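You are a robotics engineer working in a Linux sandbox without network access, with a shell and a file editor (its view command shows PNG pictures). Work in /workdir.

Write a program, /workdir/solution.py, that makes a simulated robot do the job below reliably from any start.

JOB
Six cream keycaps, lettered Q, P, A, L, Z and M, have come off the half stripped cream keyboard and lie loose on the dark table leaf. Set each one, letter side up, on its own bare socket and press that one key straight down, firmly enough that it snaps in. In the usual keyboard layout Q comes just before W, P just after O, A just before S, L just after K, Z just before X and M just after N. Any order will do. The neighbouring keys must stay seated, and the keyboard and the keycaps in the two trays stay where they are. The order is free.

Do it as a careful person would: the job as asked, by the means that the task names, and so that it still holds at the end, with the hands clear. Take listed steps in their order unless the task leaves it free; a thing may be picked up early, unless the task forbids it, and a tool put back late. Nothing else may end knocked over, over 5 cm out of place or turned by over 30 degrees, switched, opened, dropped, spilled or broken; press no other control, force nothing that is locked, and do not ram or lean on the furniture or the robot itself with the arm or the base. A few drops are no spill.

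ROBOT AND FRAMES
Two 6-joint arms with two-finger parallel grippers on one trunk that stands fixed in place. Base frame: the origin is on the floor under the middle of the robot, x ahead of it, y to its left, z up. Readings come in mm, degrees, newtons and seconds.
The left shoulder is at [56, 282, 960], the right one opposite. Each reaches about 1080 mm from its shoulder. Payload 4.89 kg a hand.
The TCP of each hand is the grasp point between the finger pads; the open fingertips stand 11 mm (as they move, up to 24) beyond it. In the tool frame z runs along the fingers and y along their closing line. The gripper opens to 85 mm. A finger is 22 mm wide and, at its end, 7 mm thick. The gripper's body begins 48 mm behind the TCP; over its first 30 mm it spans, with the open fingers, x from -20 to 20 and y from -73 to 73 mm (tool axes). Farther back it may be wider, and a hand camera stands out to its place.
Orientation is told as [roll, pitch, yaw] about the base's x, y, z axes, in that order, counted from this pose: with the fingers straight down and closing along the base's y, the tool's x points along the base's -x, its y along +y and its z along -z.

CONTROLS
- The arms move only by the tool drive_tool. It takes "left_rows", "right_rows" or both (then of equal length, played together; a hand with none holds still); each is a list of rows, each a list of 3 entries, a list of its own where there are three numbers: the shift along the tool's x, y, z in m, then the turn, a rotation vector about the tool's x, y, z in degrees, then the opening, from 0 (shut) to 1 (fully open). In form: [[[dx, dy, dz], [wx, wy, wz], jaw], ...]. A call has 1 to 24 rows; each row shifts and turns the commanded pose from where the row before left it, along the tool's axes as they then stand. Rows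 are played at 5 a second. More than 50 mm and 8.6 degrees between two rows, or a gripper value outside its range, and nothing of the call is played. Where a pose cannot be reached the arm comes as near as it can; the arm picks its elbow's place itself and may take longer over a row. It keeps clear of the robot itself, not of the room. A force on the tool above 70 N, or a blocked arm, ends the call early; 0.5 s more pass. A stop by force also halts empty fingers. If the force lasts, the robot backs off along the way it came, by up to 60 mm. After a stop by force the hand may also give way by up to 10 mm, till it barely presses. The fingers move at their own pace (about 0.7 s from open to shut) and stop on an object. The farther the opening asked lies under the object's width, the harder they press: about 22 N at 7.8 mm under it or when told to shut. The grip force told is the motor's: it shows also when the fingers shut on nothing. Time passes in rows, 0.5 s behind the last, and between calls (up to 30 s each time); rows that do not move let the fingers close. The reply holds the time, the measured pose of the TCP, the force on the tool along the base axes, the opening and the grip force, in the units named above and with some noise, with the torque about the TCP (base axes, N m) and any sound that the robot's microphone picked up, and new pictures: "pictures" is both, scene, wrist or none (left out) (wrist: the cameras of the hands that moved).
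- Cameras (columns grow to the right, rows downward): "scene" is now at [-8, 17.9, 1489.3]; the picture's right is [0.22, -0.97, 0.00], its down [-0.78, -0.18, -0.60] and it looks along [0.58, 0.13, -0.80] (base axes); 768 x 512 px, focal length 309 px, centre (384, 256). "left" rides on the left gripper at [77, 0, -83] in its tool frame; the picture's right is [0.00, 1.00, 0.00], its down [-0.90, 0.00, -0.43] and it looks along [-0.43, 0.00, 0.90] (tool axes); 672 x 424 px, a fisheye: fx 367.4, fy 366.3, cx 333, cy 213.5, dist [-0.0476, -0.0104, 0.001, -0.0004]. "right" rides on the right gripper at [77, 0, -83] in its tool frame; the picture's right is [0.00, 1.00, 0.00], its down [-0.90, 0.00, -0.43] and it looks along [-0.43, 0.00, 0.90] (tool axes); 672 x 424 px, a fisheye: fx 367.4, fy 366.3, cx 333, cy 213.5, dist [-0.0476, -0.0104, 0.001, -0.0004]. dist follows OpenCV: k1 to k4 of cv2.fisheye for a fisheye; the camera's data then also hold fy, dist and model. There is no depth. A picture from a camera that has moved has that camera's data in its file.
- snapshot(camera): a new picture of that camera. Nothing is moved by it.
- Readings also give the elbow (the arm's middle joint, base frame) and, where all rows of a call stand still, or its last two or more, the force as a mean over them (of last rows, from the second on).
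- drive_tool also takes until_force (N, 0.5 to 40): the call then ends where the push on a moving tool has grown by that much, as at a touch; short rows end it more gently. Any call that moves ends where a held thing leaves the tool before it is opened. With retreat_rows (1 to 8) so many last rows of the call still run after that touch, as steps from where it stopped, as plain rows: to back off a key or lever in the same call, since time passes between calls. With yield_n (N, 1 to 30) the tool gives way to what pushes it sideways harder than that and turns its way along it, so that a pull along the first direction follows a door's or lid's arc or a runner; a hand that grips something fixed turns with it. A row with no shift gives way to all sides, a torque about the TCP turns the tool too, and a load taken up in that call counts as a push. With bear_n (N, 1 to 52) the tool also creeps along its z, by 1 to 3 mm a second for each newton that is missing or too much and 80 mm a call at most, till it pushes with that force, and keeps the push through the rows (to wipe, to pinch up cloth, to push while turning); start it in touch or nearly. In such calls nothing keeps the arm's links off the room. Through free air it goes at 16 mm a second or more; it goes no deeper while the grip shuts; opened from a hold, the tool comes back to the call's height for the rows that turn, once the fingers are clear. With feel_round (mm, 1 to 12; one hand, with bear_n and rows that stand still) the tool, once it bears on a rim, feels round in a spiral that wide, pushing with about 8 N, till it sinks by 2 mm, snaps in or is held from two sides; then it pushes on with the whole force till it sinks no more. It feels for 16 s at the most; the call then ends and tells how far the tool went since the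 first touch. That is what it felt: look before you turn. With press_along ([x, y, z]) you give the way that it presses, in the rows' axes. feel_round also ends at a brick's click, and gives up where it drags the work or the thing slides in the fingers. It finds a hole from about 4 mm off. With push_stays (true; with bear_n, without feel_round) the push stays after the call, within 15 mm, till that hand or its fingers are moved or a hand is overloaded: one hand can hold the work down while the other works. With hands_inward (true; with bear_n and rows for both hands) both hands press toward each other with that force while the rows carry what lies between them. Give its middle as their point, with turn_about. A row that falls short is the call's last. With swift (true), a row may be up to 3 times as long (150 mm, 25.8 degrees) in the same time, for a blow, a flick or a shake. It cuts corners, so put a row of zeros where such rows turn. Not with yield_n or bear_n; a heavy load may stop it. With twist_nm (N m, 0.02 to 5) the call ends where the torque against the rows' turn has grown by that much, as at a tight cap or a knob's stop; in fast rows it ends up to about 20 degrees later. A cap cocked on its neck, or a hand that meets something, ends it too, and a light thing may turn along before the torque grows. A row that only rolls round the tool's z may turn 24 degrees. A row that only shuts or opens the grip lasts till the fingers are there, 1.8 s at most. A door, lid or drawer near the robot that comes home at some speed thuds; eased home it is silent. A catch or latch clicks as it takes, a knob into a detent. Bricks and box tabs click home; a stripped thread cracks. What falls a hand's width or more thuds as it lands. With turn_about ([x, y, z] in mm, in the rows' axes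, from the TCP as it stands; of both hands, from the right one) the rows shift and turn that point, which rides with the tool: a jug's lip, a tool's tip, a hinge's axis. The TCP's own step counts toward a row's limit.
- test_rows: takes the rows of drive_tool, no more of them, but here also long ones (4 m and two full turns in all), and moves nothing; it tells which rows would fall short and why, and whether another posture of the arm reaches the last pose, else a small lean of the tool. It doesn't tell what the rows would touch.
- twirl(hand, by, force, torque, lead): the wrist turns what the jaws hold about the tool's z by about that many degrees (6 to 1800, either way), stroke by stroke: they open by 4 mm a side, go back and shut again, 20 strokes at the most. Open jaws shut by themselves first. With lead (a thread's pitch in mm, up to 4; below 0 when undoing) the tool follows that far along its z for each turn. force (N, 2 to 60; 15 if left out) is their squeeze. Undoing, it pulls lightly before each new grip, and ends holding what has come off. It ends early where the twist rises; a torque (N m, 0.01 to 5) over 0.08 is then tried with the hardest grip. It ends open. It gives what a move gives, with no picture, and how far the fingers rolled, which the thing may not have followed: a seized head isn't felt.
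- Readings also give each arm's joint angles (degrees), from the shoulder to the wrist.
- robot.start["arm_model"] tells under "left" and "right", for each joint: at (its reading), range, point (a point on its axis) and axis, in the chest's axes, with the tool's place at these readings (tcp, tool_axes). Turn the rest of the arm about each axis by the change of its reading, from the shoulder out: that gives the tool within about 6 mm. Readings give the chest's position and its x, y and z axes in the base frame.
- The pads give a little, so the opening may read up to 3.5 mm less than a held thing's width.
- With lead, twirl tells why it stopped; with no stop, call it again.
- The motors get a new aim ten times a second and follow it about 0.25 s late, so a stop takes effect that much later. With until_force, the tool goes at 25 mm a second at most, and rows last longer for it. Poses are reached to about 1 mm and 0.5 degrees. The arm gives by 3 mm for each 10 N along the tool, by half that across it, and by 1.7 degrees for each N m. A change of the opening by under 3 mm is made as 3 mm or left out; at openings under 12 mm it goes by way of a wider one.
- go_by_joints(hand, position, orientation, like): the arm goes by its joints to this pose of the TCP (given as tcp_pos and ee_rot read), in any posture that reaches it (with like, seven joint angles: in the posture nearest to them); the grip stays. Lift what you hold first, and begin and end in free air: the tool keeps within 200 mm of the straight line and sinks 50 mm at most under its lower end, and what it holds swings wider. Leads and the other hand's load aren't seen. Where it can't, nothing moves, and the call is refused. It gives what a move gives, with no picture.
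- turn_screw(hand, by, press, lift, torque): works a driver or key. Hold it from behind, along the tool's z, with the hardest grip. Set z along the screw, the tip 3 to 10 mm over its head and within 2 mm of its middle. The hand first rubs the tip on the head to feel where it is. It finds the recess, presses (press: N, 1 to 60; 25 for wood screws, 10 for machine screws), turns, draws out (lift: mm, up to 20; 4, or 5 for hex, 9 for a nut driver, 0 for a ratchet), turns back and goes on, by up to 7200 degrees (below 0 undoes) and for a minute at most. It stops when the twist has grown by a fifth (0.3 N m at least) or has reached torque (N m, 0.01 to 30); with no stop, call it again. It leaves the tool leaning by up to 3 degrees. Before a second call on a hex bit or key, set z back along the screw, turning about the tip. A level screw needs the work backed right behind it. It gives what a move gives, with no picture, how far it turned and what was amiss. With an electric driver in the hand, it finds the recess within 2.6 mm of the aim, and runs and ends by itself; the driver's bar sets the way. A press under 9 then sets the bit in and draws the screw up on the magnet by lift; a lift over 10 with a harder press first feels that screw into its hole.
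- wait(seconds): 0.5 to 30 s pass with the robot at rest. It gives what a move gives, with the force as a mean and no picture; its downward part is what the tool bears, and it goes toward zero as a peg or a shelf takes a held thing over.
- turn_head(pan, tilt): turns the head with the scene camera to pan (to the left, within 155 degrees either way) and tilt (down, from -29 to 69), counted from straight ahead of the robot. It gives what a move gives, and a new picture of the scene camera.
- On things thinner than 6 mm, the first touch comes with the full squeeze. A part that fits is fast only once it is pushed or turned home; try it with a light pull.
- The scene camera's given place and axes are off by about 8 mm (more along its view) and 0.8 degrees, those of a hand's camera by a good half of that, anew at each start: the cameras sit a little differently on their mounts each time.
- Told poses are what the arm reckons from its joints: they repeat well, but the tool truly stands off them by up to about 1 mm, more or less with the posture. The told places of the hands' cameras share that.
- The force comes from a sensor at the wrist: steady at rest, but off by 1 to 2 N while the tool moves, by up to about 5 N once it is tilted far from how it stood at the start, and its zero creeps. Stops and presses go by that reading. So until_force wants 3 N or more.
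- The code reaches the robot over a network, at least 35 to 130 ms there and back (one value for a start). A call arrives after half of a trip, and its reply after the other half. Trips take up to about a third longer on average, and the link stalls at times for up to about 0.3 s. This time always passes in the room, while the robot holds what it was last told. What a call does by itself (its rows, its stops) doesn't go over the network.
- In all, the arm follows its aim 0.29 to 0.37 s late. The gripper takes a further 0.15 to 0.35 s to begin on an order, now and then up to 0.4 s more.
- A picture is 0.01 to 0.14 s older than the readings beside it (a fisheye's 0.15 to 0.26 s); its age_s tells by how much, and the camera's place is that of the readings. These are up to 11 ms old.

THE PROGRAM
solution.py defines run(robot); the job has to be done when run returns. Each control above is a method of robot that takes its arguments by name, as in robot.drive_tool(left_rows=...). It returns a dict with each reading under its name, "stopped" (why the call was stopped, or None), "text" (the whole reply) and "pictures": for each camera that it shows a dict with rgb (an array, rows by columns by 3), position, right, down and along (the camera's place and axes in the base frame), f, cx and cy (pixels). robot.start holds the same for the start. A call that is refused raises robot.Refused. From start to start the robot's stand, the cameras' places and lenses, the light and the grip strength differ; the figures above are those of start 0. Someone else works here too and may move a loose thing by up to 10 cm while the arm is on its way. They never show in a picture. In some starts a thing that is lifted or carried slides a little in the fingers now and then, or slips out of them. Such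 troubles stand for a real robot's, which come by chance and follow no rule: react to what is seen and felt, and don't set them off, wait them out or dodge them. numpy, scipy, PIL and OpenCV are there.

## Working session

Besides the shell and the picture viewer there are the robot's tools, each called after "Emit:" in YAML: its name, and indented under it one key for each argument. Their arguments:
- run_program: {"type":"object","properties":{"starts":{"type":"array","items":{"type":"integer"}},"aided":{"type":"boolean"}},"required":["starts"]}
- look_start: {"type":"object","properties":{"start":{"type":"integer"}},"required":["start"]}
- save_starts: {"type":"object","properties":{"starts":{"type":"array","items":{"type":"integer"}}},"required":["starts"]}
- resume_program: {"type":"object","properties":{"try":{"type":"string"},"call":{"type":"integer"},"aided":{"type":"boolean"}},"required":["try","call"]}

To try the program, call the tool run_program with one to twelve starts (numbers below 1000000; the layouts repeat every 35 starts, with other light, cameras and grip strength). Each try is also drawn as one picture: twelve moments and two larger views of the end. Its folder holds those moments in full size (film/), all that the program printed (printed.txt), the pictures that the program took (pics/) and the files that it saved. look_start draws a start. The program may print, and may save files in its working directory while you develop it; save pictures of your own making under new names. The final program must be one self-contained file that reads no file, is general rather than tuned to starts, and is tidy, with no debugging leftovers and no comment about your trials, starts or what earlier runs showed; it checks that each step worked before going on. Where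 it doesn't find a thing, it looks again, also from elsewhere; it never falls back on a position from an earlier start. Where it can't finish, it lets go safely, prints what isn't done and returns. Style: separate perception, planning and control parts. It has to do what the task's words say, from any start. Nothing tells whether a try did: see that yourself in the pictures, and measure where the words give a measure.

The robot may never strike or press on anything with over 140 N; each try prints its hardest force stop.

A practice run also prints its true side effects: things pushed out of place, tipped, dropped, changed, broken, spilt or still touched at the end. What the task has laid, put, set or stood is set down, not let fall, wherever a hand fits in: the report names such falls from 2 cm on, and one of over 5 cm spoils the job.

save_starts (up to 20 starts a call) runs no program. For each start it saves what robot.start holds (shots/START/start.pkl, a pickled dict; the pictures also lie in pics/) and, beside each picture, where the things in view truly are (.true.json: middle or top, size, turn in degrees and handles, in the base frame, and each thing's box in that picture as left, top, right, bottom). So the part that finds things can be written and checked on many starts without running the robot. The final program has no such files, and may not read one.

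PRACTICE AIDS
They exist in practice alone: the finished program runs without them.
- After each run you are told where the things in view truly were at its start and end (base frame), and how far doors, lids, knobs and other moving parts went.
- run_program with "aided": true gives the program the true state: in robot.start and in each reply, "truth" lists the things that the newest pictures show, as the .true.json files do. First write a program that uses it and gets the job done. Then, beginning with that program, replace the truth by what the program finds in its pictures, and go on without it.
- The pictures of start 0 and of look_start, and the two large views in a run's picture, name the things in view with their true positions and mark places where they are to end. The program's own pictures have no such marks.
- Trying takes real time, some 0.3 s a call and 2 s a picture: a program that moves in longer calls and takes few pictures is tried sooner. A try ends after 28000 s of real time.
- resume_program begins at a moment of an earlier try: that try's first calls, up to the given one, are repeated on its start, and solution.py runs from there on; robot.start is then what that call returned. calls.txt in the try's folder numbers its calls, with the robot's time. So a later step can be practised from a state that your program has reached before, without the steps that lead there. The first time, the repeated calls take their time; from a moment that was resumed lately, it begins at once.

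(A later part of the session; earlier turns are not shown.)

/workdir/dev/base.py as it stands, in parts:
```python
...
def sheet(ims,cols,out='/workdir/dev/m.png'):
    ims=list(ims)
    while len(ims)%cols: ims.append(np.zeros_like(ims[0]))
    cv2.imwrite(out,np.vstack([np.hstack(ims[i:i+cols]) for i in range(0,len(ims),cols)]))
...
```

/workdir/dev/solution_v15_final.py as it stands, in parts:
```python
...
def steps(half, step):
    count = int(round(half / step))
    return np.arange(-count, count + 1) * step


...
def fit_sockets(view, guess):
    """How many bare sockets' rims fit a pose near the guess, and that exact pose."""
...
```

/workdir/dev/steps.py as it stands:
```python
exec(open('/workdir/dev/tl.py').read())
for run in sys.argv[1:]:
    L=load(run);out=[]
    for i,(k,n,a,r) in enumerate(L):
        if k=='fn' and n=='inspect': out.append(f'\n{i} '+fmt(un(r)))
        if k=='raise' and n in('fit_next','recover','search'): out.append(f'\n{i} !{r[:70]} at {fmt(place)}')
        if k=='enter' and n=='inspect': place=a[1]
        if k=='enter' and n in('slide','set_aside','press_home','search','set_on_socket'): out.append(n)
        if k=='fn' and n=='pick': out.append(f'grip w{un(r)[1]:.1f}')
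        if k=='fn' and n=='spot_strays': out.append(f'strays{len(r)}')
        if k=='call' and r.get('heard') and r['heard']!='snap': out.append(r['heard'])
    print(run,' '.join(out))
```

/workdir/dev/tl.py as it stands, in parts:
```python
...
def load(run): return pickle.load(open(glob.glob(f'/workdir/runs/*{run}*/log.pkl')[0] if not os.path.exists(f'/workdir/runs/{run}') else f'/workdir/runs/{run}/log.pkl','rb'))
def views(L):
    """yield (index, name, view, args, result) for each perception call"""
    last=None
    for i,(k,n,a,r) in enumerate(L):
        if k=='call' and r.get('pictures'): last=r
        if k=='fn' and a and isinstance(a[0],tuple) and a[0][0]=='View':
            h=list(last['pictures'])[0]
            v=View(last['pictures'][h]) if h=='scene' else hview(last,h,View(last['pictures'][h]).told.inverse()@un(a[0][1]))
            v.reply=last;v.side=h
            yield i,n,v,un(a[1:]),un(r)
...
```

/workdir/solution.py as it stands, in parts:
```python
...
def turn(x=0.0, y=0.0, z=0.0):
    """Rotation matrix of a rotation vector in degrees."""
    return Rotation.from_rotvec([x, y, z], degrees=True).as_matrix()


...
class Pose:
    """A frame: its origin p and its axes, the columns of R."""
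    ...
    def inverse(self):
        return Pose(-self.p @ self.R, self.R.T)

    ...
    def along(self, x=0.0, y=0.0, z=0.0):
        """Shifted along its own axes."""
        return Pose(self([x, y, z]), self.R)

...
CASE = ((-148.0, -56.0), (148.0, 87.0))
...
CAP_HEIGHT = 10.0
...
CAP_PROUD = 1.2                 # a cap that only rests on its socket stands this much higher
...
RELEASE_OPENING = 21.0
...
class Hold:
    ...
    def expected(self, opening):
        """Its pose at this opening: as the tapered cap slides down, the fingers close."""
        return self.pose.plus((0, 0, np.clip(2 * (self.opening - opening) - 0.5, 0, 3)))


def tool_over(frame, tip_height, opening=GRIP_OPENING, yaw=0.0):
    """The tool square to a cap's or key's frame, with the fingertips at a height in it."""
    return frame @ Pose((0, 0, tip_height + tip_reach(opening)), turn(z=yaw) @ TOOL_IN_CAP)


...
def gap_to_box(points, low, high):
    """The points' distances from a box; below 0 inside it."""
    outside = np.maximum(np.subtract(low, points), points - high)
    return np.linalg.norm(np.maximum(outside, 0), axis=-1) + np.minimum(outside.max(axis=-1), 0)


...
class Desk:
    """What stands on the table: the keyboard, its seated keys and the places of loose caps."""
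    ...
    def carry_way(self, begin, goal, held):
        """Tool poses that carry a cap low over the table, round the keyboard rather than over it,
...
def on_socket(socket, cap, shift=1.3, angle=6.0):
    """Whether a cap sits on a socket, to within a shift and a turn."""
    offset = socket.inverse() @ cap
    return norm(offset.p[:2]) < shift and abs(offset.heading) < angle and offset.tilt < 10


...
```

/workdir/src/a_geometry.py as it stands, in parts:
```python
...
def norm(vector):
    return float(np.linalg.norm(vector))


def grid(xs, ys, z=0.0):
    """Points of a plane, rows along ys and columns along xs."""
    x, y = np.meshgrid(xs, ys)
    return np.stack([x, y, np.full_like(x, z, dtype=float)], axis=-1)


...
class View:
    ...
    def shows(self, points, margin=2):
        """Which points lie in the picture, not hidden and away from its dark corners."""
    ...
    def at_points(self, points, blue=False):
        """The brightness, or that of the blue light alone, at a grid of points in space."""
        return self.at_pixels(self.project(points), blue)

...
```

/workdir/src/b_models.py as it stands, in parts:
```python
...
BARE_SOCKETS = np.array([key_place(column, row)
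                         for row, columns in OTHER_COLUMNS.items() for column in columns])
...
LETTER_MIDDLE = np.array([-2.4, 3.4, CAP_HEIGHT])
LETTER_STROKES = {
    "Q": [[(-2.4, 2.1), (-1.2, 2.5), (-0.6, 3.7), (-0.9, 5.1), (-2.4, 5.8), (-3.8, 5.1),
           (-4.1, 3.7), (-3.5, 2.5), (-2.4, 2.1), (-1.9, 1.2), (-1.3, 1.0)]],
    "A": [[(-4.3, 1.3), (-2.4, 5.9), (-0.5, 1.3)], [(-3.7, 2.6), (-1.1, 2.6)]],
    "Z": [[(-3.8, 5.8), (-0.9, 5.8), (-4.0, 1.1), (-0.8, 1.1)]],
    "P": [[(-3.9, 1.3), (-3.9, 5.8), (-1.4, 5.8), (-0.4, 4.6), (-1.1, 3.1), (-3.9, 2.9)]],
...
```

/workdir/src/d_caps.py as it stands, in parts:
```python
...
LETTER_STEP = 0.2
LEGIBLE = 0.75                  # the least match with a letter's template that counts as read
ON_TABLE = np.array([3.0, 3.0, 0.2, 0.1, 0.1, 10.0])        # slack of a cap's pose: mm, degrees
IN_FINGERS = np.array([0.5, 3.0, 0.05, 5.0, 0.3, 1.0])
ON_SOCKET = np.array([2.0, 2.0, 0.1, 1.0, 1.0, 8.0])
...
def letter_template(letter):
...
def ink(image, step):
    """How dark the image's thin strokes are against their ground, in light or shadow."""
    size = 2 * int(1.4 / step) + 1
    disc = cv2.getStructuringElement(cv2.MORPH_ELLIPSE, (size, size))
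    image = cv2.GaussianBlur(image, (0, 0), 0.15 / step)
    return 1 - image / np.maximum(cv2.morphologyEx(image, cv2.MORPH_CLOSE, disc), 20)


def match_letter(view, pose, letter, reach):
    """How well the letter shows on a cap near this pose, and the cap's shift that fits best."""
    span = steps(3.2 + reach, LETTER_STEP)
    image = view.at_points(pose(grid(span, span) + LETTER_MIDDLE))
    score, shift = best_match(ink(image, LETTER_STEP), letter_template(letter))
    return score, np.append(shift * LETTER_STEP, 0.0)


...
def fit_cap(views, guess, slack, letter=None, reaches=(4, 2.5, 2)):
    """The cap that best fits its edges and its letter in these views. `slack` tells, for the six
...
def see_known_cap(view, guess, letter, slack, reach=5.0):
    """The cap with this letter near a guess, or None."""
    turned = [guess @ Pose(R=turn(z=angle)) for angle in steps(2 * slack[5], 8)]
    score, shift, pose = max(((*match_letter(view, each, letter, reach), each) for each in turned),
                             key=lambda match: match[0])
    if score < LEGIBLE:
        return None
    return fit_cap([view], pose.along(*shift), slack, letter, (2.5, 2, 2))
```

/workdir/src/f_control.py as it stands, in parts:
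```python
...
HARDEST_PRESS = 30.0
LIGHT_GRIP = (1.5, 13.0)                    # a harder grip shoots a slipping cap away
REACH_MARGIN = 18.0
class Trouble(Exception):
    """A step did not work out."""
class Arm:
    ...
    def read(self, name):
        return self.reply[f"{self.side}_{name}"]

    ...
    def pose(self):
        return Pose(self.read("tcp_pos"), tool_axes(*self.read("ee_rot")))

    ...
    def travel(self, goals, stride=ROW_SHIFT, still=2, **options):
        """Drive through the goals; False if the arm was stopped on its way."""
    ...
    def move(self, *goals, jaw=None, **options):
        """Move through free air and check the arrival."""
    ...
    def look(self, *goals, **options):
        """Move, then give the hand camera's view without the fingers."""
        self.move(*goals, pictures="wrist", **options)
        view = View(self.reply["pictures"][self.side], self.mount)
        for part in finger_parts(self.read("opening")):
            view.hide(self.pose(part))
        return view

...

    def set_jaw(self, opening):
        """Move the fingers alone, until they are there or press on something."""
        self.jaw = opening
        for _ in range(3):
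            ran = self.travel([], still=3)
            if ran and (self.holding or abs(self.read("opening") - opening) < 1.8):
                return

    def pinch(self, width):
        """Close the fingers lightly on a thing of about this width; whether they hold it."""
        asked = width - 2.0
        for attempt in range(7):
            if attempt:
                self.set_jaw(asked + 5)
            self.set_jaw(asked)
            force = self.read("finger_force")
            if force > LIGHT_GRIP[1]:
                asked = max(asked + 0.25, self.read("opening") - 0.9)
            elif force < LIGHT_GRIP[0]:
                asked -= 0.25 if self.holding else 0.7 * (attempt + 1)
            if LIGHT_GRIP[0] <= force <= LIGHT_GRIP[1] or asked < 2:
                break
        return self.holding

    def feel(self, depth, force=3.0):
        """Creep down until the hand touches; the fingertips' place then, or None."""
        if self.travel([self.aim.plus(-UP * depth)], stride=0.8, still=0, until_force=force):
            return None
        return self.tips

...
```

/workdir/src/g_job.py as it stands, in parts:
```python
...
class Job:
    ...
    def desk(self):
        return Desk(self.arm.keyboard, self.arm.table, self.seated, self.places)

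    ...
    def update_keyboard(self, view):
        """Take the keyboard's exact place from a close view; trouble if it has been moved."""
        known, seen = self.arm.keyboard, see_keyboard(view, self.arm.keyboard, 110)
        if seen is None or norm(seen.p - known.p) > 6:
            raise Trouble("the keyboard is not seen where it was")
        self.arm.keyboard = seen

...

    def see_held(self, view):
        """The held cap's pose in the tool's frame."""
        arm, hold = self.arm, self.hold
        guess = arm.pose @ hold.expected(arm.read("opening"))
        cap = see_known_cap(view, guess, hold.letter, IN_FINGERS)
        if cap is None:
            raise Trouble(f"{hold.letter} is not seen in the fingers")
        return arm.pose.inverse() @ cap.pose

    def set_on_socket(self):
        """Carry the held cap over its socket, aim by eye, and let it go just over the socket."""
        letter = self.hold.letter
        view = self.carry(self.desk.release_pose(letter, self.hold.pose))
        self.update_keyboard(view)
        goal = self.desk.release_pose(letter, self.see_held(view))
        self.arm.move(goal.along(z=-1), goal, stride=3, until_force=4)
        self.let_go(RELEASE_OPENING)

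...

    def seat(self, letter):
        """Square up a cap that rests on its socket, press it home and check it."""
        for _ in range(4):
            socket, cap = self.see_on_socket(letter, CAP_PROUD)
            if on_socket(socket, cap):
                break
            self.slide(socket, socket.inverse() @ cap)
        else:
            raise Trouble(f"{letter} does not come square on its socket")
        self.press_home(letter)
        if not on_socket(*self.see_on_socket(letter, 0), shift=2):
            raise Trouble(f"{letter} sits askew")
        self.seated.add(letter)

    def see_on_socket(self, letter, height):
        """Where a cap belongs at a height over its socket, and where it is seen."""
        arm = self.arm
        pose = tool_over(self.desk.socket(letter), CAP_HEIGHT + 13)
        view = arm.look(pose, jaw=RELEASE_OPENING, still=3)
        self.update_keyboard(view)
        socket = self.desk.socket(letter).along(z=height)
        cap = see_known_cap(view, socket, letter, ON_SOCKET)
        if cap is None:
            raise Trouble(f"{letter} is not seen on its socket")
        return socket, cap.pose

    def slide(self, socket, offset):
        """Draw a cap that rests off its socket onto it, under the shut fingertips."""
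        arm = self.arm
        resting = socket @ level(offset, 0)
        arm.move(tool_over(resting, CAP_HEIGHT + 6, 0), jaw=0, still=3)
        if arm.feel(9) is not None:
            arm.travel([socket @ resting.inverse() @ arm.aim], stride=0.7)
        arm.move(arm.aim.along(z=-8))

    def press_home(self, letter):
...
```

```bash
cd /workdir && python dev/steps.py 022_start9 023_start9
```

```text
022_start9 search 
50 None[726.1 109.7 789.4 h6.2 t175.6]s0.93 grip w18.0 set_aside 
85 None[726.5 114.1 787.9 h-0.7 t103.1]s0.98 grip w18.0 set_aside 
115 A[726.6 110.2 779.6 h0.3 t0.0]s0.72 grip w15.0 set_on_socket press_home 
184 None[727.4 257.2 786.8 h-179.5 t96.6]s0.95 grip w18.0 set_aside 
214 Q[727.0 262.2 779.6 h-179.4 t0.0]s0.88 grip w15.0 set_on_socket press_home 
274 L[849.7 279.0 779.6 h-90.7 t0.0]s0.77 grip w15.0 set_on_socket press_home search 
377 None[726.4 -160.5 787.7 h-2.6 t97.9]s0.88 grip w18.1 set_aside 
409 Z[727.8 -163.9 779.9 h-1.8 t0.0]s0.72 grip w15.0 set_aside 
438 Z[726.8 3.5 779.6 h-90.1 t0.0]s0.73 grip w15.0 set_on_socket press_home 
497 P[790.2 -281.2 779.9 h-90.1 t0.0]s0.86 grip w15.0 set_on_socket press_home 
556 M[857.2 -181.5 779.9 h-75.8 t0.0]s0.80 grip w15.0 set_on_socket press_home
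023_start9 search search strays5 
122 L[792.8 135.2 796.6 h-91.5 t32.4]s0.94 grip w15.3 set_aside 
149 M[799.4 10.1 801.1 h-108.8 t11.0]s0.92 grip w14.5 set_aside 
176 A[812.4 188.6 801.4 h-94.1 t5.7]s0.84 grip w15.0 set_on_socket press_home 
235 Q[838.8 171.3 801.6 h-91.8 t5.3]s0.91 grip w15.7 set_aside 
266 P[813.6 -29.5 799.9 h-91.4 t4.7]s0.87 grip w15.0 set_on_socket press_home 
325 M[727.5 4.2 779.9 h-90.6 t0.0]s0.81 grip w15.0 set_on_socket press_home 
385 Q[727.7 183.2 779.4 h-0.7 t0.1]s0.73 grip w15.0 set_on_socket press_home 
444 L[728.5 139.6 779.4 h0.4 t0.0]s0.80 grip w15.0 set_on_socket press_home search strays1 
518 Z[788.3 24.1 794.1 h-90.1 t13.6]s0.76 grip w14.5 set_aside 
543 Z[726.7 19.3 779.4 h-91.2 t0.0]s0.87 grip w15.0 set_on_socket press_home
```

```bash
cd /workdir && cat > dev/t16.py <<'E'
exec(open('/workdir/dev/tl.py').read())
import collections
S=collections.defaultdict(list)
for pat in sys.argv[1:]:
  for d in sorted(glob.glob(f'/workdir/runs/{pat}*')):
    name=d.split('/')[-1];L=load(name)
    for i,n,v,a,r in views(L):
        if n=='see_known_cap':
            kind={3.0:'table',0.5:'held',2.0:'socket'}[a[2][0]]
            sc=match_letter(v,r.pose,a[1],1.0)[0] if r else 0
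            S[kind].append((round(sc,2),round(r.support,2) if r else 0,name,i,a[1]))
        if n=='see_loose_cap' and r and r.letter: S['loose'].append((round(match_letter(v,r.pose,r.letter,1.0)[0],2),round(r.support,2),name,i,r.letter))
        if n=='see_keyboard' and v.side!='scene' and len(a)<3:
            S['kb'].append((fit_sockets(v,r)[0] if r else 0,int(np.sum(v.shows((r or a[0])(BARE_SOCKETS),14))),name,i))
for k,x in S.items():
    print(k,len(x),'lowest',sorted(x)[:4],'\n   second',sorted(x,key=lambda e:e[1] if k!='kb' else e[0]/e[1])[:3])
E
python dev/t16.py 014 015 022 023
```

```text
loose 109 lowest [(0.81, 0.82, '015_start3', 322, 'M'), (0.83, 0.78, '014_start1', 397, 'M'), (0.83, 0.82, '015_start9', 361, 'M'), (0.84, 0.77, '015_start12', 211, 'Z')] 
   second [(0.93, 0.68, '015_start0', 217, 'Z'), (0.92, 0.69, '015_start12', 276, 'P'), (0.91, 0.72, '022_start9', 114, 'A')]
table 109 lowest [(0.89, 0.78, '015_start4', 330, 'M'), (0.89, 0.93, '015_start3', 327, 'M'), (0.9, 0.73, '015_start12', 329, 'M'), (0.9, 0.77, '014_start1', 402, 'M')] 
   second [(0.93, 0.67, '014_start5', 47, 'Q'), (0.99, 0.69, '014_start1', 195, 'L'), (0.95, 0.73, '015_start12', 216, 'Z')]
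kb 212 lowest [(10, 13, '015_start0', 104), (12, 16, '014_start7', 101), (12, 16, '015_start0', 251), (13, 16, '014_start5', 56)] 
   second [(13, 20, '023_start9', 558), (17, 26, '014_start5', 169), (19, 27, '015_start10', 295)]
held 180 lowest [(0.86, 0.64, '015_start8', 325, 'M'), (0.86, 0.69, '015_start0', 349, 'M'), (0.86, 1.0, '015_start0', 353, 'M'), (0.87, 0.67, '015_start12', 340, 'M')] 
   second [(0.94, 0.42, '015_start12', 250, 'Z'), (0.91, 0.43, '015_start11', 329, 'M'), (0.92, 0.5, '015_start4', 102, 'A')]
socket 109 lowest [(0.9, 0.77, '015_start12', 353, 'M'), (0.91, 0.79, '015_start13', 352, 'M'), (0.91, 0.83, '014_start1', 432, 'M'), (0.91, 0.85, '014_start2', 383, 'M')] 
   second [(0.96, 0.63, '015_start10', 311, 'P'), (0.97, 0.63, '015_start8', 289, 'P'), (0.93, 0.64, '015_start10', 70, 'Q')]
```

```bash
cd /workdir && cat > dev/t17.py <<'E'
exec(open('/workdir/dev/tl.py').read())
from scipy.optimize import minimize
import collections
I=collections.defaultdict(list)
span=steps(3.2,LETTER_STEP)
for d in sorted(glob.glob('/workdir/runs/01[45]*')):
    L=load(d.split('/')[-1])
    for i,n,v,a,r in views(L):
        if n in('see_loose_cap','see_known_cap') and r and r.letter:
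            sc,sh=match_letter(v,r.pose,r.letter,1.0)
            big=steps(4.2,LETTER_STEP)
            im=ink(v.at_points(r.pose(grid(big,big)+LETTER_MIDDLE+sh)),LETTER_STEP)[5:-5,5:-5]
            im=im-im.mean();I[r.letter].append((im/np.linalg.norm(im)).ravel())
ims=[]
for l in 'QAZPLM':
    X=np.array(I[l]);base=[np.array(s,float) for s in LETTER_STROKES[l]]
    def tpl(x):
        k=0;S=[]
        for s in base: S.append(s+x[k:k+s.size].reshape(-1,2));k+=s.size
        LETTER_STROKES[l]=S;letter_template.cache_clear();t=letter_template(l).astype(float);t=t-t.mean();return t/np.linalg.norm(t),S
    n=sum(s.size for s in base)
    f=lambda x:-(X@tpl(x)[0].ravel()).mean()+0.002*np.sum(x**2)
    t0=tpl(np.zeros(n))[0];r=minimize(f,np.zeros(n),method='Powell',options=dict(maxiter=8));t1,S=tpl(r.x)
    a,b=X@t0.ravel(),X@t1.ravel()
    print(l,len(X),a.mean().round(3),a.min().round(2),'->',b.mean().round(3),b.min().round(2),[s.round(1).tolist() for s in S] if b.mean()-a.mean()>.01 else '')
    ims+=[cv2.resize(np.uint8(255*(z-z.min())/np.ptp(z))[::-1],None,fx=3,fy=3) for z in (X.mean(0).reshape(t0.shape),t1)]
cv2.imwrite('/workdir/dev/m.png',np.hstack(ims))
E
python dev/t17.py
```

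```text
Q 71 0.926 0.87 -> 0.942 0.89 [[[-2.1, 1.7], [-1.1, 2.6], [-0.6, 3.8], [-1.0, 5.2], [-2.4, 5.8], [-3.7, 5.2], [-4.1, 3.7], [-3.6, 2.5], [-2.4, 1.9], [-1.7, 1.3], [-1.5, 1.2]]]
A 70 0.929 0.89 -> 0.935 0.9 
Z 84 0.94 0.84 -> 0.946 0.85 
P 70 0.954 0.91 -> 0.956 0.9 
L 82 0.98 0.94 -> 0.982 0.94 
M 72 0.895 0.81 -> 0.904 0.81 
```

View /workdir/dev/m.png

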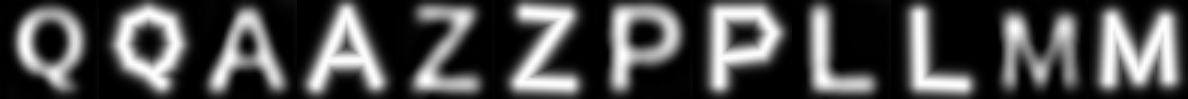

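```bash
cd /workdir && python - <<'E'
s=open('src/d_caps.py').read()
s=s.replace('''counts as read
''','''counts as read
RECOGNIZABLE = 0.68             # the same for a letter that is known beforehand
''').replace('''    if score < LEGIBLE:
        return None
    return fit_cap([view], pose.along''','''    if score < RECOGNIZABLE:
        return None
    return fit_cap([view], pose.along''')
open('src/d_caps.py','w').write(s)

s=open('src/f_control.py').read()
old=s[s.index('    def set_jaw('):s.index('    def feel(self')]
new='''    def set_jaw(self, opening):
        """Move the fingers alone, until they are there or have closed on something."""
        self.jaw = opening
        for _ in range(3):
            ran = self.travel([], still=3)
            excess = self.read("opening") - opening
            if ran and excess > -1.8 and (excess < 1.8 or self.holding):
                return

    def pinch(self, width):
        """Close the fingers lightly on a thing of about this width; whether they hold it."""
        asked, overshot = width - 2.0, False
        for attempt in range(7):
            if attempt:
                self.set_jaw(asked + 5)
            self.set_jaw(asked)
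            force = self.read("finger_force")
            if force > LIGHT_GRIP[1]:
                asked, overshot = max(asked + 0.25, self.read("opening") - 0.9), True
            elif force >= LIGHT_GRIP[0] / (1 + overshot) or asked < 5:
                break
            else:
                asked -= 0.25 if self.holding else 0.7 * (attempt + 1)
        return self.holding

'''
s=s.replace(old,new)
s=s.replace("LIGHT_GRIP = (1.5, 13.0)                    # a harder grip shoots a slipping cap away","LIGHT_GRIP = (1.6, 13.0)                    # N; a harder grip shoots a slipping cap away")
s=s.replace("asked < 5:\n                break","asked < 7:\n                break").replace("asked -= 0.25 if self.holding else 0.7 * (attempt + 1)","asked -= 0.25 if self.holding else 0.6 * (attempt + 1)")
open('src/f_control.py','w').write(s)

s=open('src/g_job.py').read()
old=s[s.index('    def see_held('):s.index('    def set_on_socket(')]
new='''    def see_held(self, view):
        """The held cap's pose in the tool's frame: as seen, or else as felt."""
        arm, hold = self.arm, self.hold
        felt = hold.expected(arm.read("opening"))
        cap = see_known_cap(view, arm.pose @ felt, hold.letter, IN_FINGERS)
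        if cap is None and not arm.holding:
            raise Trouble(f"{hold.letter} has slipped from the fingers")
        return arm.pose.inverse() @ cap.pose if cap else felt

'''
s=s.replace(old,new)
old=s[s.index('    def seat('):s.index('    def slide(')]
new='''    def seat(self, letter):
        """Square up a cap that rests on its socket, press it home and check it."""
        for _ in range(4):
            socket, cap = self.see_on_socket(letter, CAP_PROUD)
            if on_socket(socket, cap):
                break
            self.slide(socket, socket.inverse() @ cap)
        else:
            raise Trouble(f"{letter} does not come square on its socket")
        self.press_home(letter)
        self.seated.add(letter)
        if not on_socket(*self.see_on_socket(letter, 0), shift=2.5, angle=10):
            self.seated.remove(letter)
            raise Trouble(f"{letter} sits askew")

    def see_on_socket(self, letter, height):
        """Where a cap belongs at a height over its socket, and where it is seen."""
        for yaw in (0, 35, -35):
            pose = tool_over(self.desk.socket(letter), CAP_HEIGHT + 13, yaw=yaw)
            view = self.arm.look(pose, jaw=RELEASE_OPENING, still=3)
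            self.update_keyboard(view)
            socket = self.desk.socket(letter).along(z=height)
            cap = see_known_cap(view, socket, letter, ON_SOCKET)
            if cap:
                return socket, cap.pose
        raise Trouble(f"{letter} is not seen on its socket")

'''
s=s.replace(old,new)
open('src/g_job.py','w').write(s)
E
cat > dev/faults.py <<'E'


_done = set()
def _once(k):
    if k in _done: return False
    _done.add(k); return True
_rp = Desk.release_pose
_OFF = {'Q': (2.4, 0.0, 0), 'A': (0, -2.5, 0), 'M': (0.8, 0.8, 13), 'P': (3.5, 3.0, 0)}
def _release_pose(self, letter, held):
    p = _rp(self, letter, held)
    if letter in _OFF and ('seat', letter) not in _done:
        x, y, a = _OFF[letter]
        s = self.socket(letter)
        return s @ Pose((x, y, 0), turn(z=a)) @ s.inverse() @ p
    return p
Desk.release_pose = _release_pose
_seat = Job.seat
def seat(self, letter):
    _done.add(('seat', letter)); return _seat(self, letter)
Job.seat = seat
_carry = Job.carry
def carry(self, goal):
    if self.hold.letter in ('L', 'Z') and goal.p[0] > 780 and _once(('drop', self.hold.letter)):
        arm = self.arm
        way = self.desk.carry_way(arm.aim, goal, self.hold.pose)
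        k = next(i for i, p in enumerate(way) if gap_to_box(arm.keyboard.inverse()(p.p)[:2], *CASE) < (10 if self.hold.letter == 'L' else 0))
        arm.move(*way[:k], stride=15, still=0); arm.move(way[k], jaw=19, stride=15, still=0)
        arm.move(*way[k + 1:k + 3], stride=15)
    return _carry(self, goal)
Job.carry = carry
_fit = Job.fit_next
def fit_next(self):
    if len(self.missing) == 5 and _once('moved'):
        self.places = [p + (-30, 50, 0) for p in self.places]
    if len(self.missing) == 2 and _once('kb'):
        for arm in self.arms: arm.keyboard = arm.keyboard.along(12, -3)
    return _fit(self)
Job.fit_next = fit_next
E
bash dev/build.sh final; cat dev/faults.py dev/foot.py >> solution.py
```

```text
1486 lines; long: []
```

Emit:
run_program:
  starts: [14,16]

```text
start 14: the program ran to its end; ended at 632 s after 305 calls; force stops 0; side effects: none; picture: runs/024_start14/film.png
truly, at the start (base frame, mm): half stripped keyboard middle [843.0, 0.0, 790.0], turned -90.0 degrees; keycap middle [730.0, -230.0, 785.0], turned -90.0 degrees; keycap middle [790.0, -330.0, 785.0], turned -90.0 degrees; keycap middle [730.0, 230.0, 785.0], turned -90.0 degrees; keycap middle [850.0, -230.0, 785.0], turned -90.0 degrees; keycap middle [790.0, 300.0, 785.0], turned -90.0 degrees; keycap middle [846.0, -51.0, 808.0], turned -90.0 degrees; keycap middle [827.0, -37.0, 807.0], turned -90.0 degrees; keycap middle [850.0, 230.0, 785.0], turned -90.0 degrees; keycap middle [846.0, -32.0, 808.0], turned -90.0 degrees; keycap middle [809.0, -8.0, 805.0], turned -90.0 degrees; keycap middle [827.0, -18.0, 807.0], turned -90.0 degrees; keycap middle [846.0, -13.0, 808.0], turned -90.0 degrees; keycap middle [827.0, 1.0, 807.0], turned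 -90.0 degrees; keycap middle [809.0, 11.0, 805.0], turned -90.0 degrees; keycap middle [846.0, 6.0, 808.0], turned -90.0 degrees
truly, at the end (base frame, mm): half stripped keyboard middle [843.0, 0.0, 790.0], turned -90.0 degrees; keycap middle [809.0, 87.0, 805.0], turned -90.0 degrees; keycap middle [828.0, 96.0, 807.0], turned -90.0 degrees; keycap middle [847.0, 101.0, 808.0], turned -92.0 degrees
Trouble: no cap lies where one was seen.
Trouble: no cap lies where one was seen.
Trouble: L has slipped from the fingers.
Trouble: Z has slipped from the fingers.
Trouble: the keyboard is not seen where it was.
Trouble: the keyboard has been moved.
Trouble: P does not come square on its socket.
Trouble: P does not come square on its socket.
All caps are seated.

start 16: the program ran to its end; ended at 781 s after 364 calls; force stops 0; side effects: none; picture: runs/024_start16/film.png
truly, at the start (base frame, mm): half stripped keyboard middle [843.0, -50.0, 790.0], turned -90.0 degrees; keycap middle [730.0, 180.0, 785.0], turned -90.0 degrees; keycap middle [790.0, 250.0, 785.0], turned -90.0 degrees; keycap middle [850.0, 180.0, 785.0], turned -90.0 degrees; keycap middle [809.0, 18.0, 805.0], turned -90.0 degrees; keycap middle [827.0, 27.0, 807.0], turned -90.0 degrees; keycap middle [809.0, -1.0, 805.0], turned -90.0 degrees; keycap middle [846.0, 32.0, 808.0], turned -90.0 degrees; keycap middle [809.0, -20.0, 805.0], turned -90.0 degrees; keycap middle [827.0, -11.0, 807.0], turned -90.0 degrees; keycap middle [809.0, -39.0, 805.0], turned -90.0 degrees; keycap middle [827.0, -30.0, 807.0], turned -90.0 degrees; keycap middle [846.0, -25.0, 808.0], turned -90.0 degrees; keycap middle [730.0, -280.0, 785.0], turned -90.0 degrees; keycap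 middle [809.0, -58.0, 805.0], turned -90.0 degrees; keycap middle [827.0, -49.0, 807.0], turned -90.0 degrees
truly, at the end (base frame, mm): half stripped keyboard middle [852.0, -52.0, 790.0], turned -93.0 degrees; keycap middle [853.0, -122.0, 808.0], turned -93.0 degrees; keycap middle [835.0, -107.0, 807.0], turned -93.0 degrees; keycap middle [854.0, -103.0, 808.0], turned -93.0 degrees
Trouble: no cap lies where one was seen.
Trouble: no cap lies where one was seen.
Trouble: L has slipped from the fingers.
Trouble: Z has slipped from the fingers.
Trouble: P does not come square on its socket.
Trouble: P does not come square on its socket.
Trouble: the keyboard is not seen where it was.
Trouble: the keyboard has been moved.
All caps are seated.
```

```bash
cd /workdir && python dev/steps.py 024_start14 024_start16
```

```text
024_start14 search 
46 Q[730.4 229.7 780.0 h-91.5 t0.0]s0.87 grip w15.0 set_on_socket press_home 
110 !no cap lies where one was seen at [760.3 348.6 779.1] strays0 
132 A[790.3 300.0 780.1 h-90.5 t0.0]s0.82 grip w15.0 set_on_socket slide press_home 
210 !no cap lies where one was seen at [821.2 278.8 779.1] strays0 
232 L[850.3 230.0 780.1 h-90.9 t0.0]s0.86 grip w15.0 set_on_socket 
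258 !L has slipped from the fingers at [852.1 228.7 780. ] strays0 
315 L[724.2 -56.1 779.8 h-89.9 t0.0]s0.77 grip w15.0 set_on_socket press_home 
374 Z[729.4 -230.0 779.7 h-90.5 t0.0]s0.76 grip w15.0 set_on_socket 
400 !Z has slipped from the fingers at [ 729.3 -231.5  779.4] strays1 
426 Z[771.5 87.7 798.3 h-90.3 t4.9]s0.82 grip w15.0 set_on_socket press_home 
483 P[789.2 -330.2 779.9 h-91.0 t0.0]s0.73 grip w15.0 set_on_socket 
505 !the keyboard is not seen where it was at [ 790.1 -330.8  779.8] set_aside 
528 !the keyboard has been moved at [ 790.1 -330.8  779.8] 
576 P[722.4 -87.2 779.9 h-90.3 t0.0]s0.77 grip w15.0 set_on_socket slide slide slide slide 
653 !P does not come square on its socket at [721.6 -88.2 779.8] strays1 
678 P[844.3 -72.9 802.6 h-97.4 t5.8]s0.90 slide slide slide slide 
729 !P does not come square on its socket at [846.3 -74.8 803.1] strays1 
752 M[849.6 -230.1 779.8 h-90.8 t0.0]s0.82 grip w15.0 set_on_socket press_home 
814 P[844.3 -72.7 802.5 h-97.2 t6.0]s0.85 grip w15.7 set_aside 
840 P[725.5 -74.4 780.0 h0.2 t0.0]s0.81 grip w15.0 set_on_socket press_home
024_start16 search 
46 Q[730.2 180.2 780.1 h-90.5 t0.0]s0.82 grip w15.0 set_on_socket press_home 
112 !no cap lies where one was seen at [759.9 298.6 779.4] strays0 
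134 A[790.3 250.0 780.1 h-90.5 t0.0]s0.82 grip w15.0 set_on_socket slide press_home 
213 !no cap lies where one was seen at [820.9 228.8 779.4] strays0 
235 L[849.9 180.0 780.2 h-91.3 t0.0]s0.78 grip w15.0 set_aside 
295 L[726.8 -3.2 779.9 h-90.5 t0.0]s0.82 grip w15.0 set_on_socket 
320 !L has slipped from the fingers at [727.1  -4.2 779.3] strays0 
343 Z[729.8 -278.8 779.9 h-91.1 t0.0]s0.86 grip w15.0 set_on_socket 
371 !Z has slipped from the fingers at [ 729.5 -280.3  779.9] strays0 
394 L[753.4 -105.3 779.8 h-93.0 t0.0]s1.00 grip w15.0 set_on_socket press_home 
454 P[789.5 -379.0 779.9 h-90.9 t0.0]s0.91 grip w15.0 set_on_socket slide slide slide slide 
531 !P does not come square on its socket at [ 789.5 -379.8  779.9] strays1 
556 P[846.3 -121.1 802.9 h-89.2 t5.7]s0.84 slide slide slide slide 
607 !P does not come square on its socket at [ 848.3 -122.4  803.3] strays1 
630 M[849.7 -279.0 779.9 h-90.9 t0.0]s0.86 grip w15.0 set_on_socket slide press_home 
709 None[728.6 36.4 790.1 h4.4 t173.0]s0.97 grip w18.1 set_aside 
744 None[723.9 48.8 788.2 h-1.3 t103.7]s0.78 grip w18.0 set_aside 
774 Z[723.2 45.1 780.2 h-88.5 t0.0]s0.77 grip w15.0 set_on_socket 
793 !the keyboard is not seen where it was at [724.3  43.  780.1] set_aside 
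815 !the keyboard has been moved at [724.3  43.  780.1] 
863 Z[724.0 28.0 780.3 h-90.7 t0.0]s0.77 grip w15.0 set_on_socket press_home 
957 P[852.4 -121.8 802.3 h-91.9 t5.2]s0.89 grip w15.7 set_aside 
983 P[732.9 -119.0 779.9 h-0.9 t0.1]s0.75 grip w15.0 set_on_socket press_home
```

```bash
cd /workdir && python dev/tl.py 024_start16 700 800 | grep -v "^ \|carry\|let_go\|update_k\|see_loose" | cut -c1-128 | grep -v "test\|pick\|inspect"| head -42; for r in 024_start14 024_start16; do python dev/tl.py $r | grep "> slide" | sed 's/.*t[0-9.]*\] \[/[/' | tr '\n' ' '; echo; done; python dev/tl.py 024_start16 478 492 | cut -c1-128
```

```text
700    c217 r [598.6, -399.5, 1030.6] [-0.1, -0.2, -0.1] F [-0.5 -0.3 -0.1] o 20.9   
702    c218 l [738.1, 38.3, 859.0] [-0.2, 0.0, 0.1] F [ 0.7 -0.5 -0.1] o 45.2   P
704    c219 l [732.4, 48.1, 859.5] [-0.3, 0.1, 69.9] F [ 0.3 -0.2 -0.2] o 45.2   P
706    c220 l [731.2, 29.8, 858.0] [-0.1, -0.2, -69.9] F [0.4 0.  0.1] o 45.6   P
708   = see_fallen_cap None[728.6 36.4 790.1 h4.4 t173.0]s0.97
712    c221 l [713.3, 35.4, 819.6] [-0.2, -25.0, 4.5] F [ 0.8 -1.9 -0.2] o 28.4   P
713    c222 l [718.6, 35.5, 808.2] [-0.2, -25.0, 4.5] F [ 0.7 -2.2  0.2] o 28.4   
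714    c223 l [718.5, 35.4, 808.3] [-0.2, -25.0, 4.5] F [ 0.5 -2.1  0.2] o 17.6   
715    c224 l [718.5, 35.4, 808.3] [-0.2, -25.0, 4.5] F [ 0.5 -2.1  0.2] o 21.6   
716    c225 l [718.5, 35.4, 808.3] [-0.2, -25.0, 4.5] F [ 0.5 -2.1  0.2] o 17.6   
718 > set_aside ([727.9  39.1 779.9])
720    c226 l [713.9, 42.9, 814.4] [-0.2, -25.0, 0.2] F [ 0.5 -2.4 -0.3] o 17.6   P
723    c227 l [723.1, 33.0, 814.5] [-0.1, -24.7, 90.3] F [-0.9 -0.1  0.6] o 17.6   P
726    c228 l [723.7, 62.1, 810.1] [-0.1, 47.0, 90.1] F [ 2.1 -2.8 -1.4] o 17.6   P
728    c229 l [723.4, 62.2, 804.8] [0.0, 47.0, 90.1] F [ 2.4 -3.3 -1.1] o 17.6 stopped in row 11 (left hand): the force on the t
730    c230 l [723.4, 62.2, 804.8] [-0.1, 47.0, 90.1] F [ 2.2 -3.  -1.7] o 30.4   
732    c231 l [723.6, 62.0, 850.3] [-0.1, 47.0, 90.1] F [ 1.9 -2.8 -2. ] o 30.4   
735 > fit_next ()
737    c232 l [734.3, 43.2, 858.1] [0.0, -0.2, 0.2] F [ 0.3  0.4 -0.2] o 45.6   P
739    c233 l [727.8, 52.6, 858.1] [-0.2, 0.1, 70.1] F [ 0.3  0.  -0.4] o 45.6   P
741    c234 l [728.2, 33.9, 858.4] [-0.2, -0.2, -69.9] F [ 0.3  0.  -0.6] o 45.6   P
743   = see_fallen_cap None[723.9 48.8 788.2 h-1.3 t103.7]s0.78
747    c235 l [724.3, 28.5, 819.8] [0.2, -25.0, 88.7] F [-0.6 -0.2  0.9] o 28.4   P
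748    c236 l [724.6, 33.5, 809.0] [0.2, -25.0, 88.7] F [-0.9 -0.6  0.9] o 28.4   
749    c237 l [724.3, 33.5, 809.1] [-0.3, -25.0, 88.9] F [-1.  -0.3  1. ] o 18.1   
750    c238 l [724.3, 33.5, 809.1] [-0.3, -25.0, 88.9] F [-1.  -0.2  0.9] o 22.0   
751    c239 l [724.3, 33.5, 809.1] [-0.3, -25.0, 88.9] F [-1.  -0.2  0.9] o 17.6   
753 > set_aside ([724.3  43.  780.1])
755    c240 l [714.1, 43.1, 814.6] [-0.4, -25.0, 0.2] F [ 0.8 -2.9 -0.3] o 17.6   P
758    c241 l [723.9, 32.8, 814.7] [-0.3, -24.6, 90.4] F [-1.1 -0.2  0.9] o 17.6   P
761    c242 l [724.0, 60.8, 810.4] [-0.1, 47.1, 90.0] F [ 2.  -3.5 -1.8] o 17.6   P
763    c243 l [724.0, 60.6, 804.8] [-0.1, 47.1, 90.1] F [ 2.9 -3.2 -1. ] o 17.6 stopped in row 11 (left hand): the force on the 
765    c244 l [724.0, 60.5, 804.8] [-0.1, 47.1, 90.1] F [ 2.6 -3.  -1.6] o 30.4   
767    c245 l [724.2, 60.7, 850.1] [-0.1, 47.1, 90.1] F [ 1.9 -3.1 -2.2] o 30.4   
770 > fit_next ()
772    c246 l [734.4, 43.6, 858.7] [0.1, 0.0, -0.2] F [ 0.2  0.3 -0.2] o 45.6   P
775 > bring (Z[723.2 45.1 780.2 h-88.5 t0.0]s0.77)
779    c247 l [723.7, 45.4, 822.0] [0.1, 0.0, 1.5] F [ 0.5 -0.3 -0.4] o 24.4   P
780   = see_known_cap Z[723.1 45.4 780.1 h-88.3 t0.0]s0.81
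781    c248 l [723.0, 45.6, 809.6] [0.1, 0.0, 1.5] F [ 0.1 -0.3  0.3] o 24.4   
782    c249 l [723.0, 45.6, 809.7] [0.1, 0.0, 1.5] F [-0.  -0.3  0.5] o 14.0   
784 > set_on_socket ()
[0.1 -2.4 -0.0 h-0.5 t0.5]) [3.1 -3.0 -0.0 h-5.7 t0.5]) [3.0 -3.1 -0.0 h-5.8 t0.3]) [3.0 -3.1 -0.0 h-6.0 t0.1]) [3.0 -3.2 -0.1 h-8.5 t1.1]) [2.9 -3.1 -0.0 h-7.3 t0.1]) [2.9 -3.2 -0.0 h-8.5 t1.0]) [2.8 -3.2 -0.0 h-7.9 t0.3]) [2.8 -3.2 -0.0 h-8.0 t0.3]) 
[0.2 -2.4 -0.0 h-0.1 t0.3]) [2.1 -0.7 -0.0 h0.3 t0.1]) [2.1 -0.8 -0.0 h0.5 t1.0]) [2.1 -0.7 -0.0 h0.3 t0.6]) [2.1 -1.0 -0.0 h0.6 t0.6]) [2.2 -1.1 -0.0 h0.4 t0.5]) [2.2 -1.3 -0.0 h0.5 t0.4]) [2.3 -1.3 -0.0 h1.2 t0.9]) [1.3 -1.5 -0.0 h0.8 t0.6]) [0.0 -0.2 -0.0 h10.0 t0.4]) 
480 > seat (P)
481 > see_on_socket (P 1.20)
482    c149 r [841.9, -118.8, 850.1] [0.0, -5.0, 0.0] F [ 0.3 -0.2  0.2] o 20.9   P
483 > update_keyboard ()
484   = see_keyboard [827.5 -48.7 801.5 h-89.9 t5.0]
486   = see_known_cap P[845.8 -121.2 804.2 h-89.6 t4.9]s0.67
487   = see_on_socket ([846.5 -119.1 804.3 h-89.9 t5.0] [845.8 -121.2 804.2 h-89.6 t4.9])
488 > slide ([846.5 -119.1 804.3 h-89.9 t5.0] [2.1 -0.7 -0.0 h0.3 t0.1])
489    c150 r [841.9, -120.8, 843.8] [0.0, -5.0, 0.5] F [ 0.3 -0.2  0.6] o 0.0   
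490    c151 r [841.9, -120.9, 836.2] [0.0, -5.0, 0.5] F [ 0.  -0.8  1.5] o 0.0   
491    c152 r [841.0, -121.0, 843.1] [0.0, -5.0, 0.5] F [ 0.  -0.4  0.2] o 0.0   
```

```bash
cd /workdir && python dev/tl.py 024_start16 600 900 | grep "see_keyboard" | cut -c1-80 | awk 'NR<=12' ; python dev/tl.py 024_start16 784 812 | grep " c[0-9]" | cut -c1-150;  python - <<'E'
exec(open('/workdir/dev/tl.py').read())
L=load('024_start16');ims=[]
for i in (702,720,723,726,737,761,772):
    r=L[i][3];im=list(r['pictures'].values())[0]['rgb'][::-1,::-1,::-1].copy();cv2.putText(im,f'{i}',(5,15),0,.6,(0,255,255),2);ims.append(cv2.resize(im,None,fx=.66,fy=.66,interpolation=cv2.INTER_AREA))
sheet(ims[:6],3)
E
```

```text
618   = see_keyboard [827.6 -49.0 801.5 h-89.9 t5.1]
646   = see_keyboard [827.4 -48.4 801.8 h-89.9 t5.1]
660   = see_keyboard [827.6 -48.5 801.7 h-89.9 t5.1]
673   = see_keyboard [827.7 -48.6 801.9 h-89.9 t5.1]
692   = see_keyboard [827.5 -48.4 801.9 h-89.9 t5.1]
789   = see_keyboard [837.9 -50.7 802.1 h-92.4 t5.1]
813   = see_keyboard [838.2 -51.1 801.2 h-92.4 t5.2]
829   = see_keyboard [838.6 -51.4 801.3 h-92.4 t5.3]
831   = see_keyboard [838.1 -50.7 802.0 h-92.4 t5.1]
833   = see_keyboard [837.8 -50.5 801.3 h-92.5 t5.1]
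835   = see_keyboard [838.1 -50.2 801.6 h-92.4 t5.1]
837   = see_keyboard [838.0 -50.9 801.6 h-92.4 t5.0]
786    c250 l [802.7, 25.6, 836.7] [0.1, -5.0, -0.1] F [-0.7 -0.3 -0. ] o 14.0   P
796    c251 l [803.6, 25.6, 842.1] [0.1, -5.1, -0.1] F [ 0.3 -0.3 -0.1] o 14.0   
799    c252 l [723.6, 28.0, 814.8] [0.0, -0.1, -0.1] F [ 0.2 -0.5  0.1] o 14.0   P
801    c253 l [723.6, 28.0, 809.9] [0.0, -0.1, -0.1] F [0.3 0.4 1.2] o 14.0 stopped in row 9 (left hand): the force on the tool changed by as much as 
803    c254 l [723.6, 28.0, 810.0] [0.0, -0.1, -0.1] F [0.4 0.3 0.5] o 29.5   
805    c255 l [723.9, 27.8, 857.5] [0.0, -0.1, -0.1] F [-0.5 -0.   0.1] o 29.5   
810    c256 l [770.0, -21.5, 991.2] [0.0, 0.1, -0.1] F [-0.1 -0.   0.4] o 85.3   P
```

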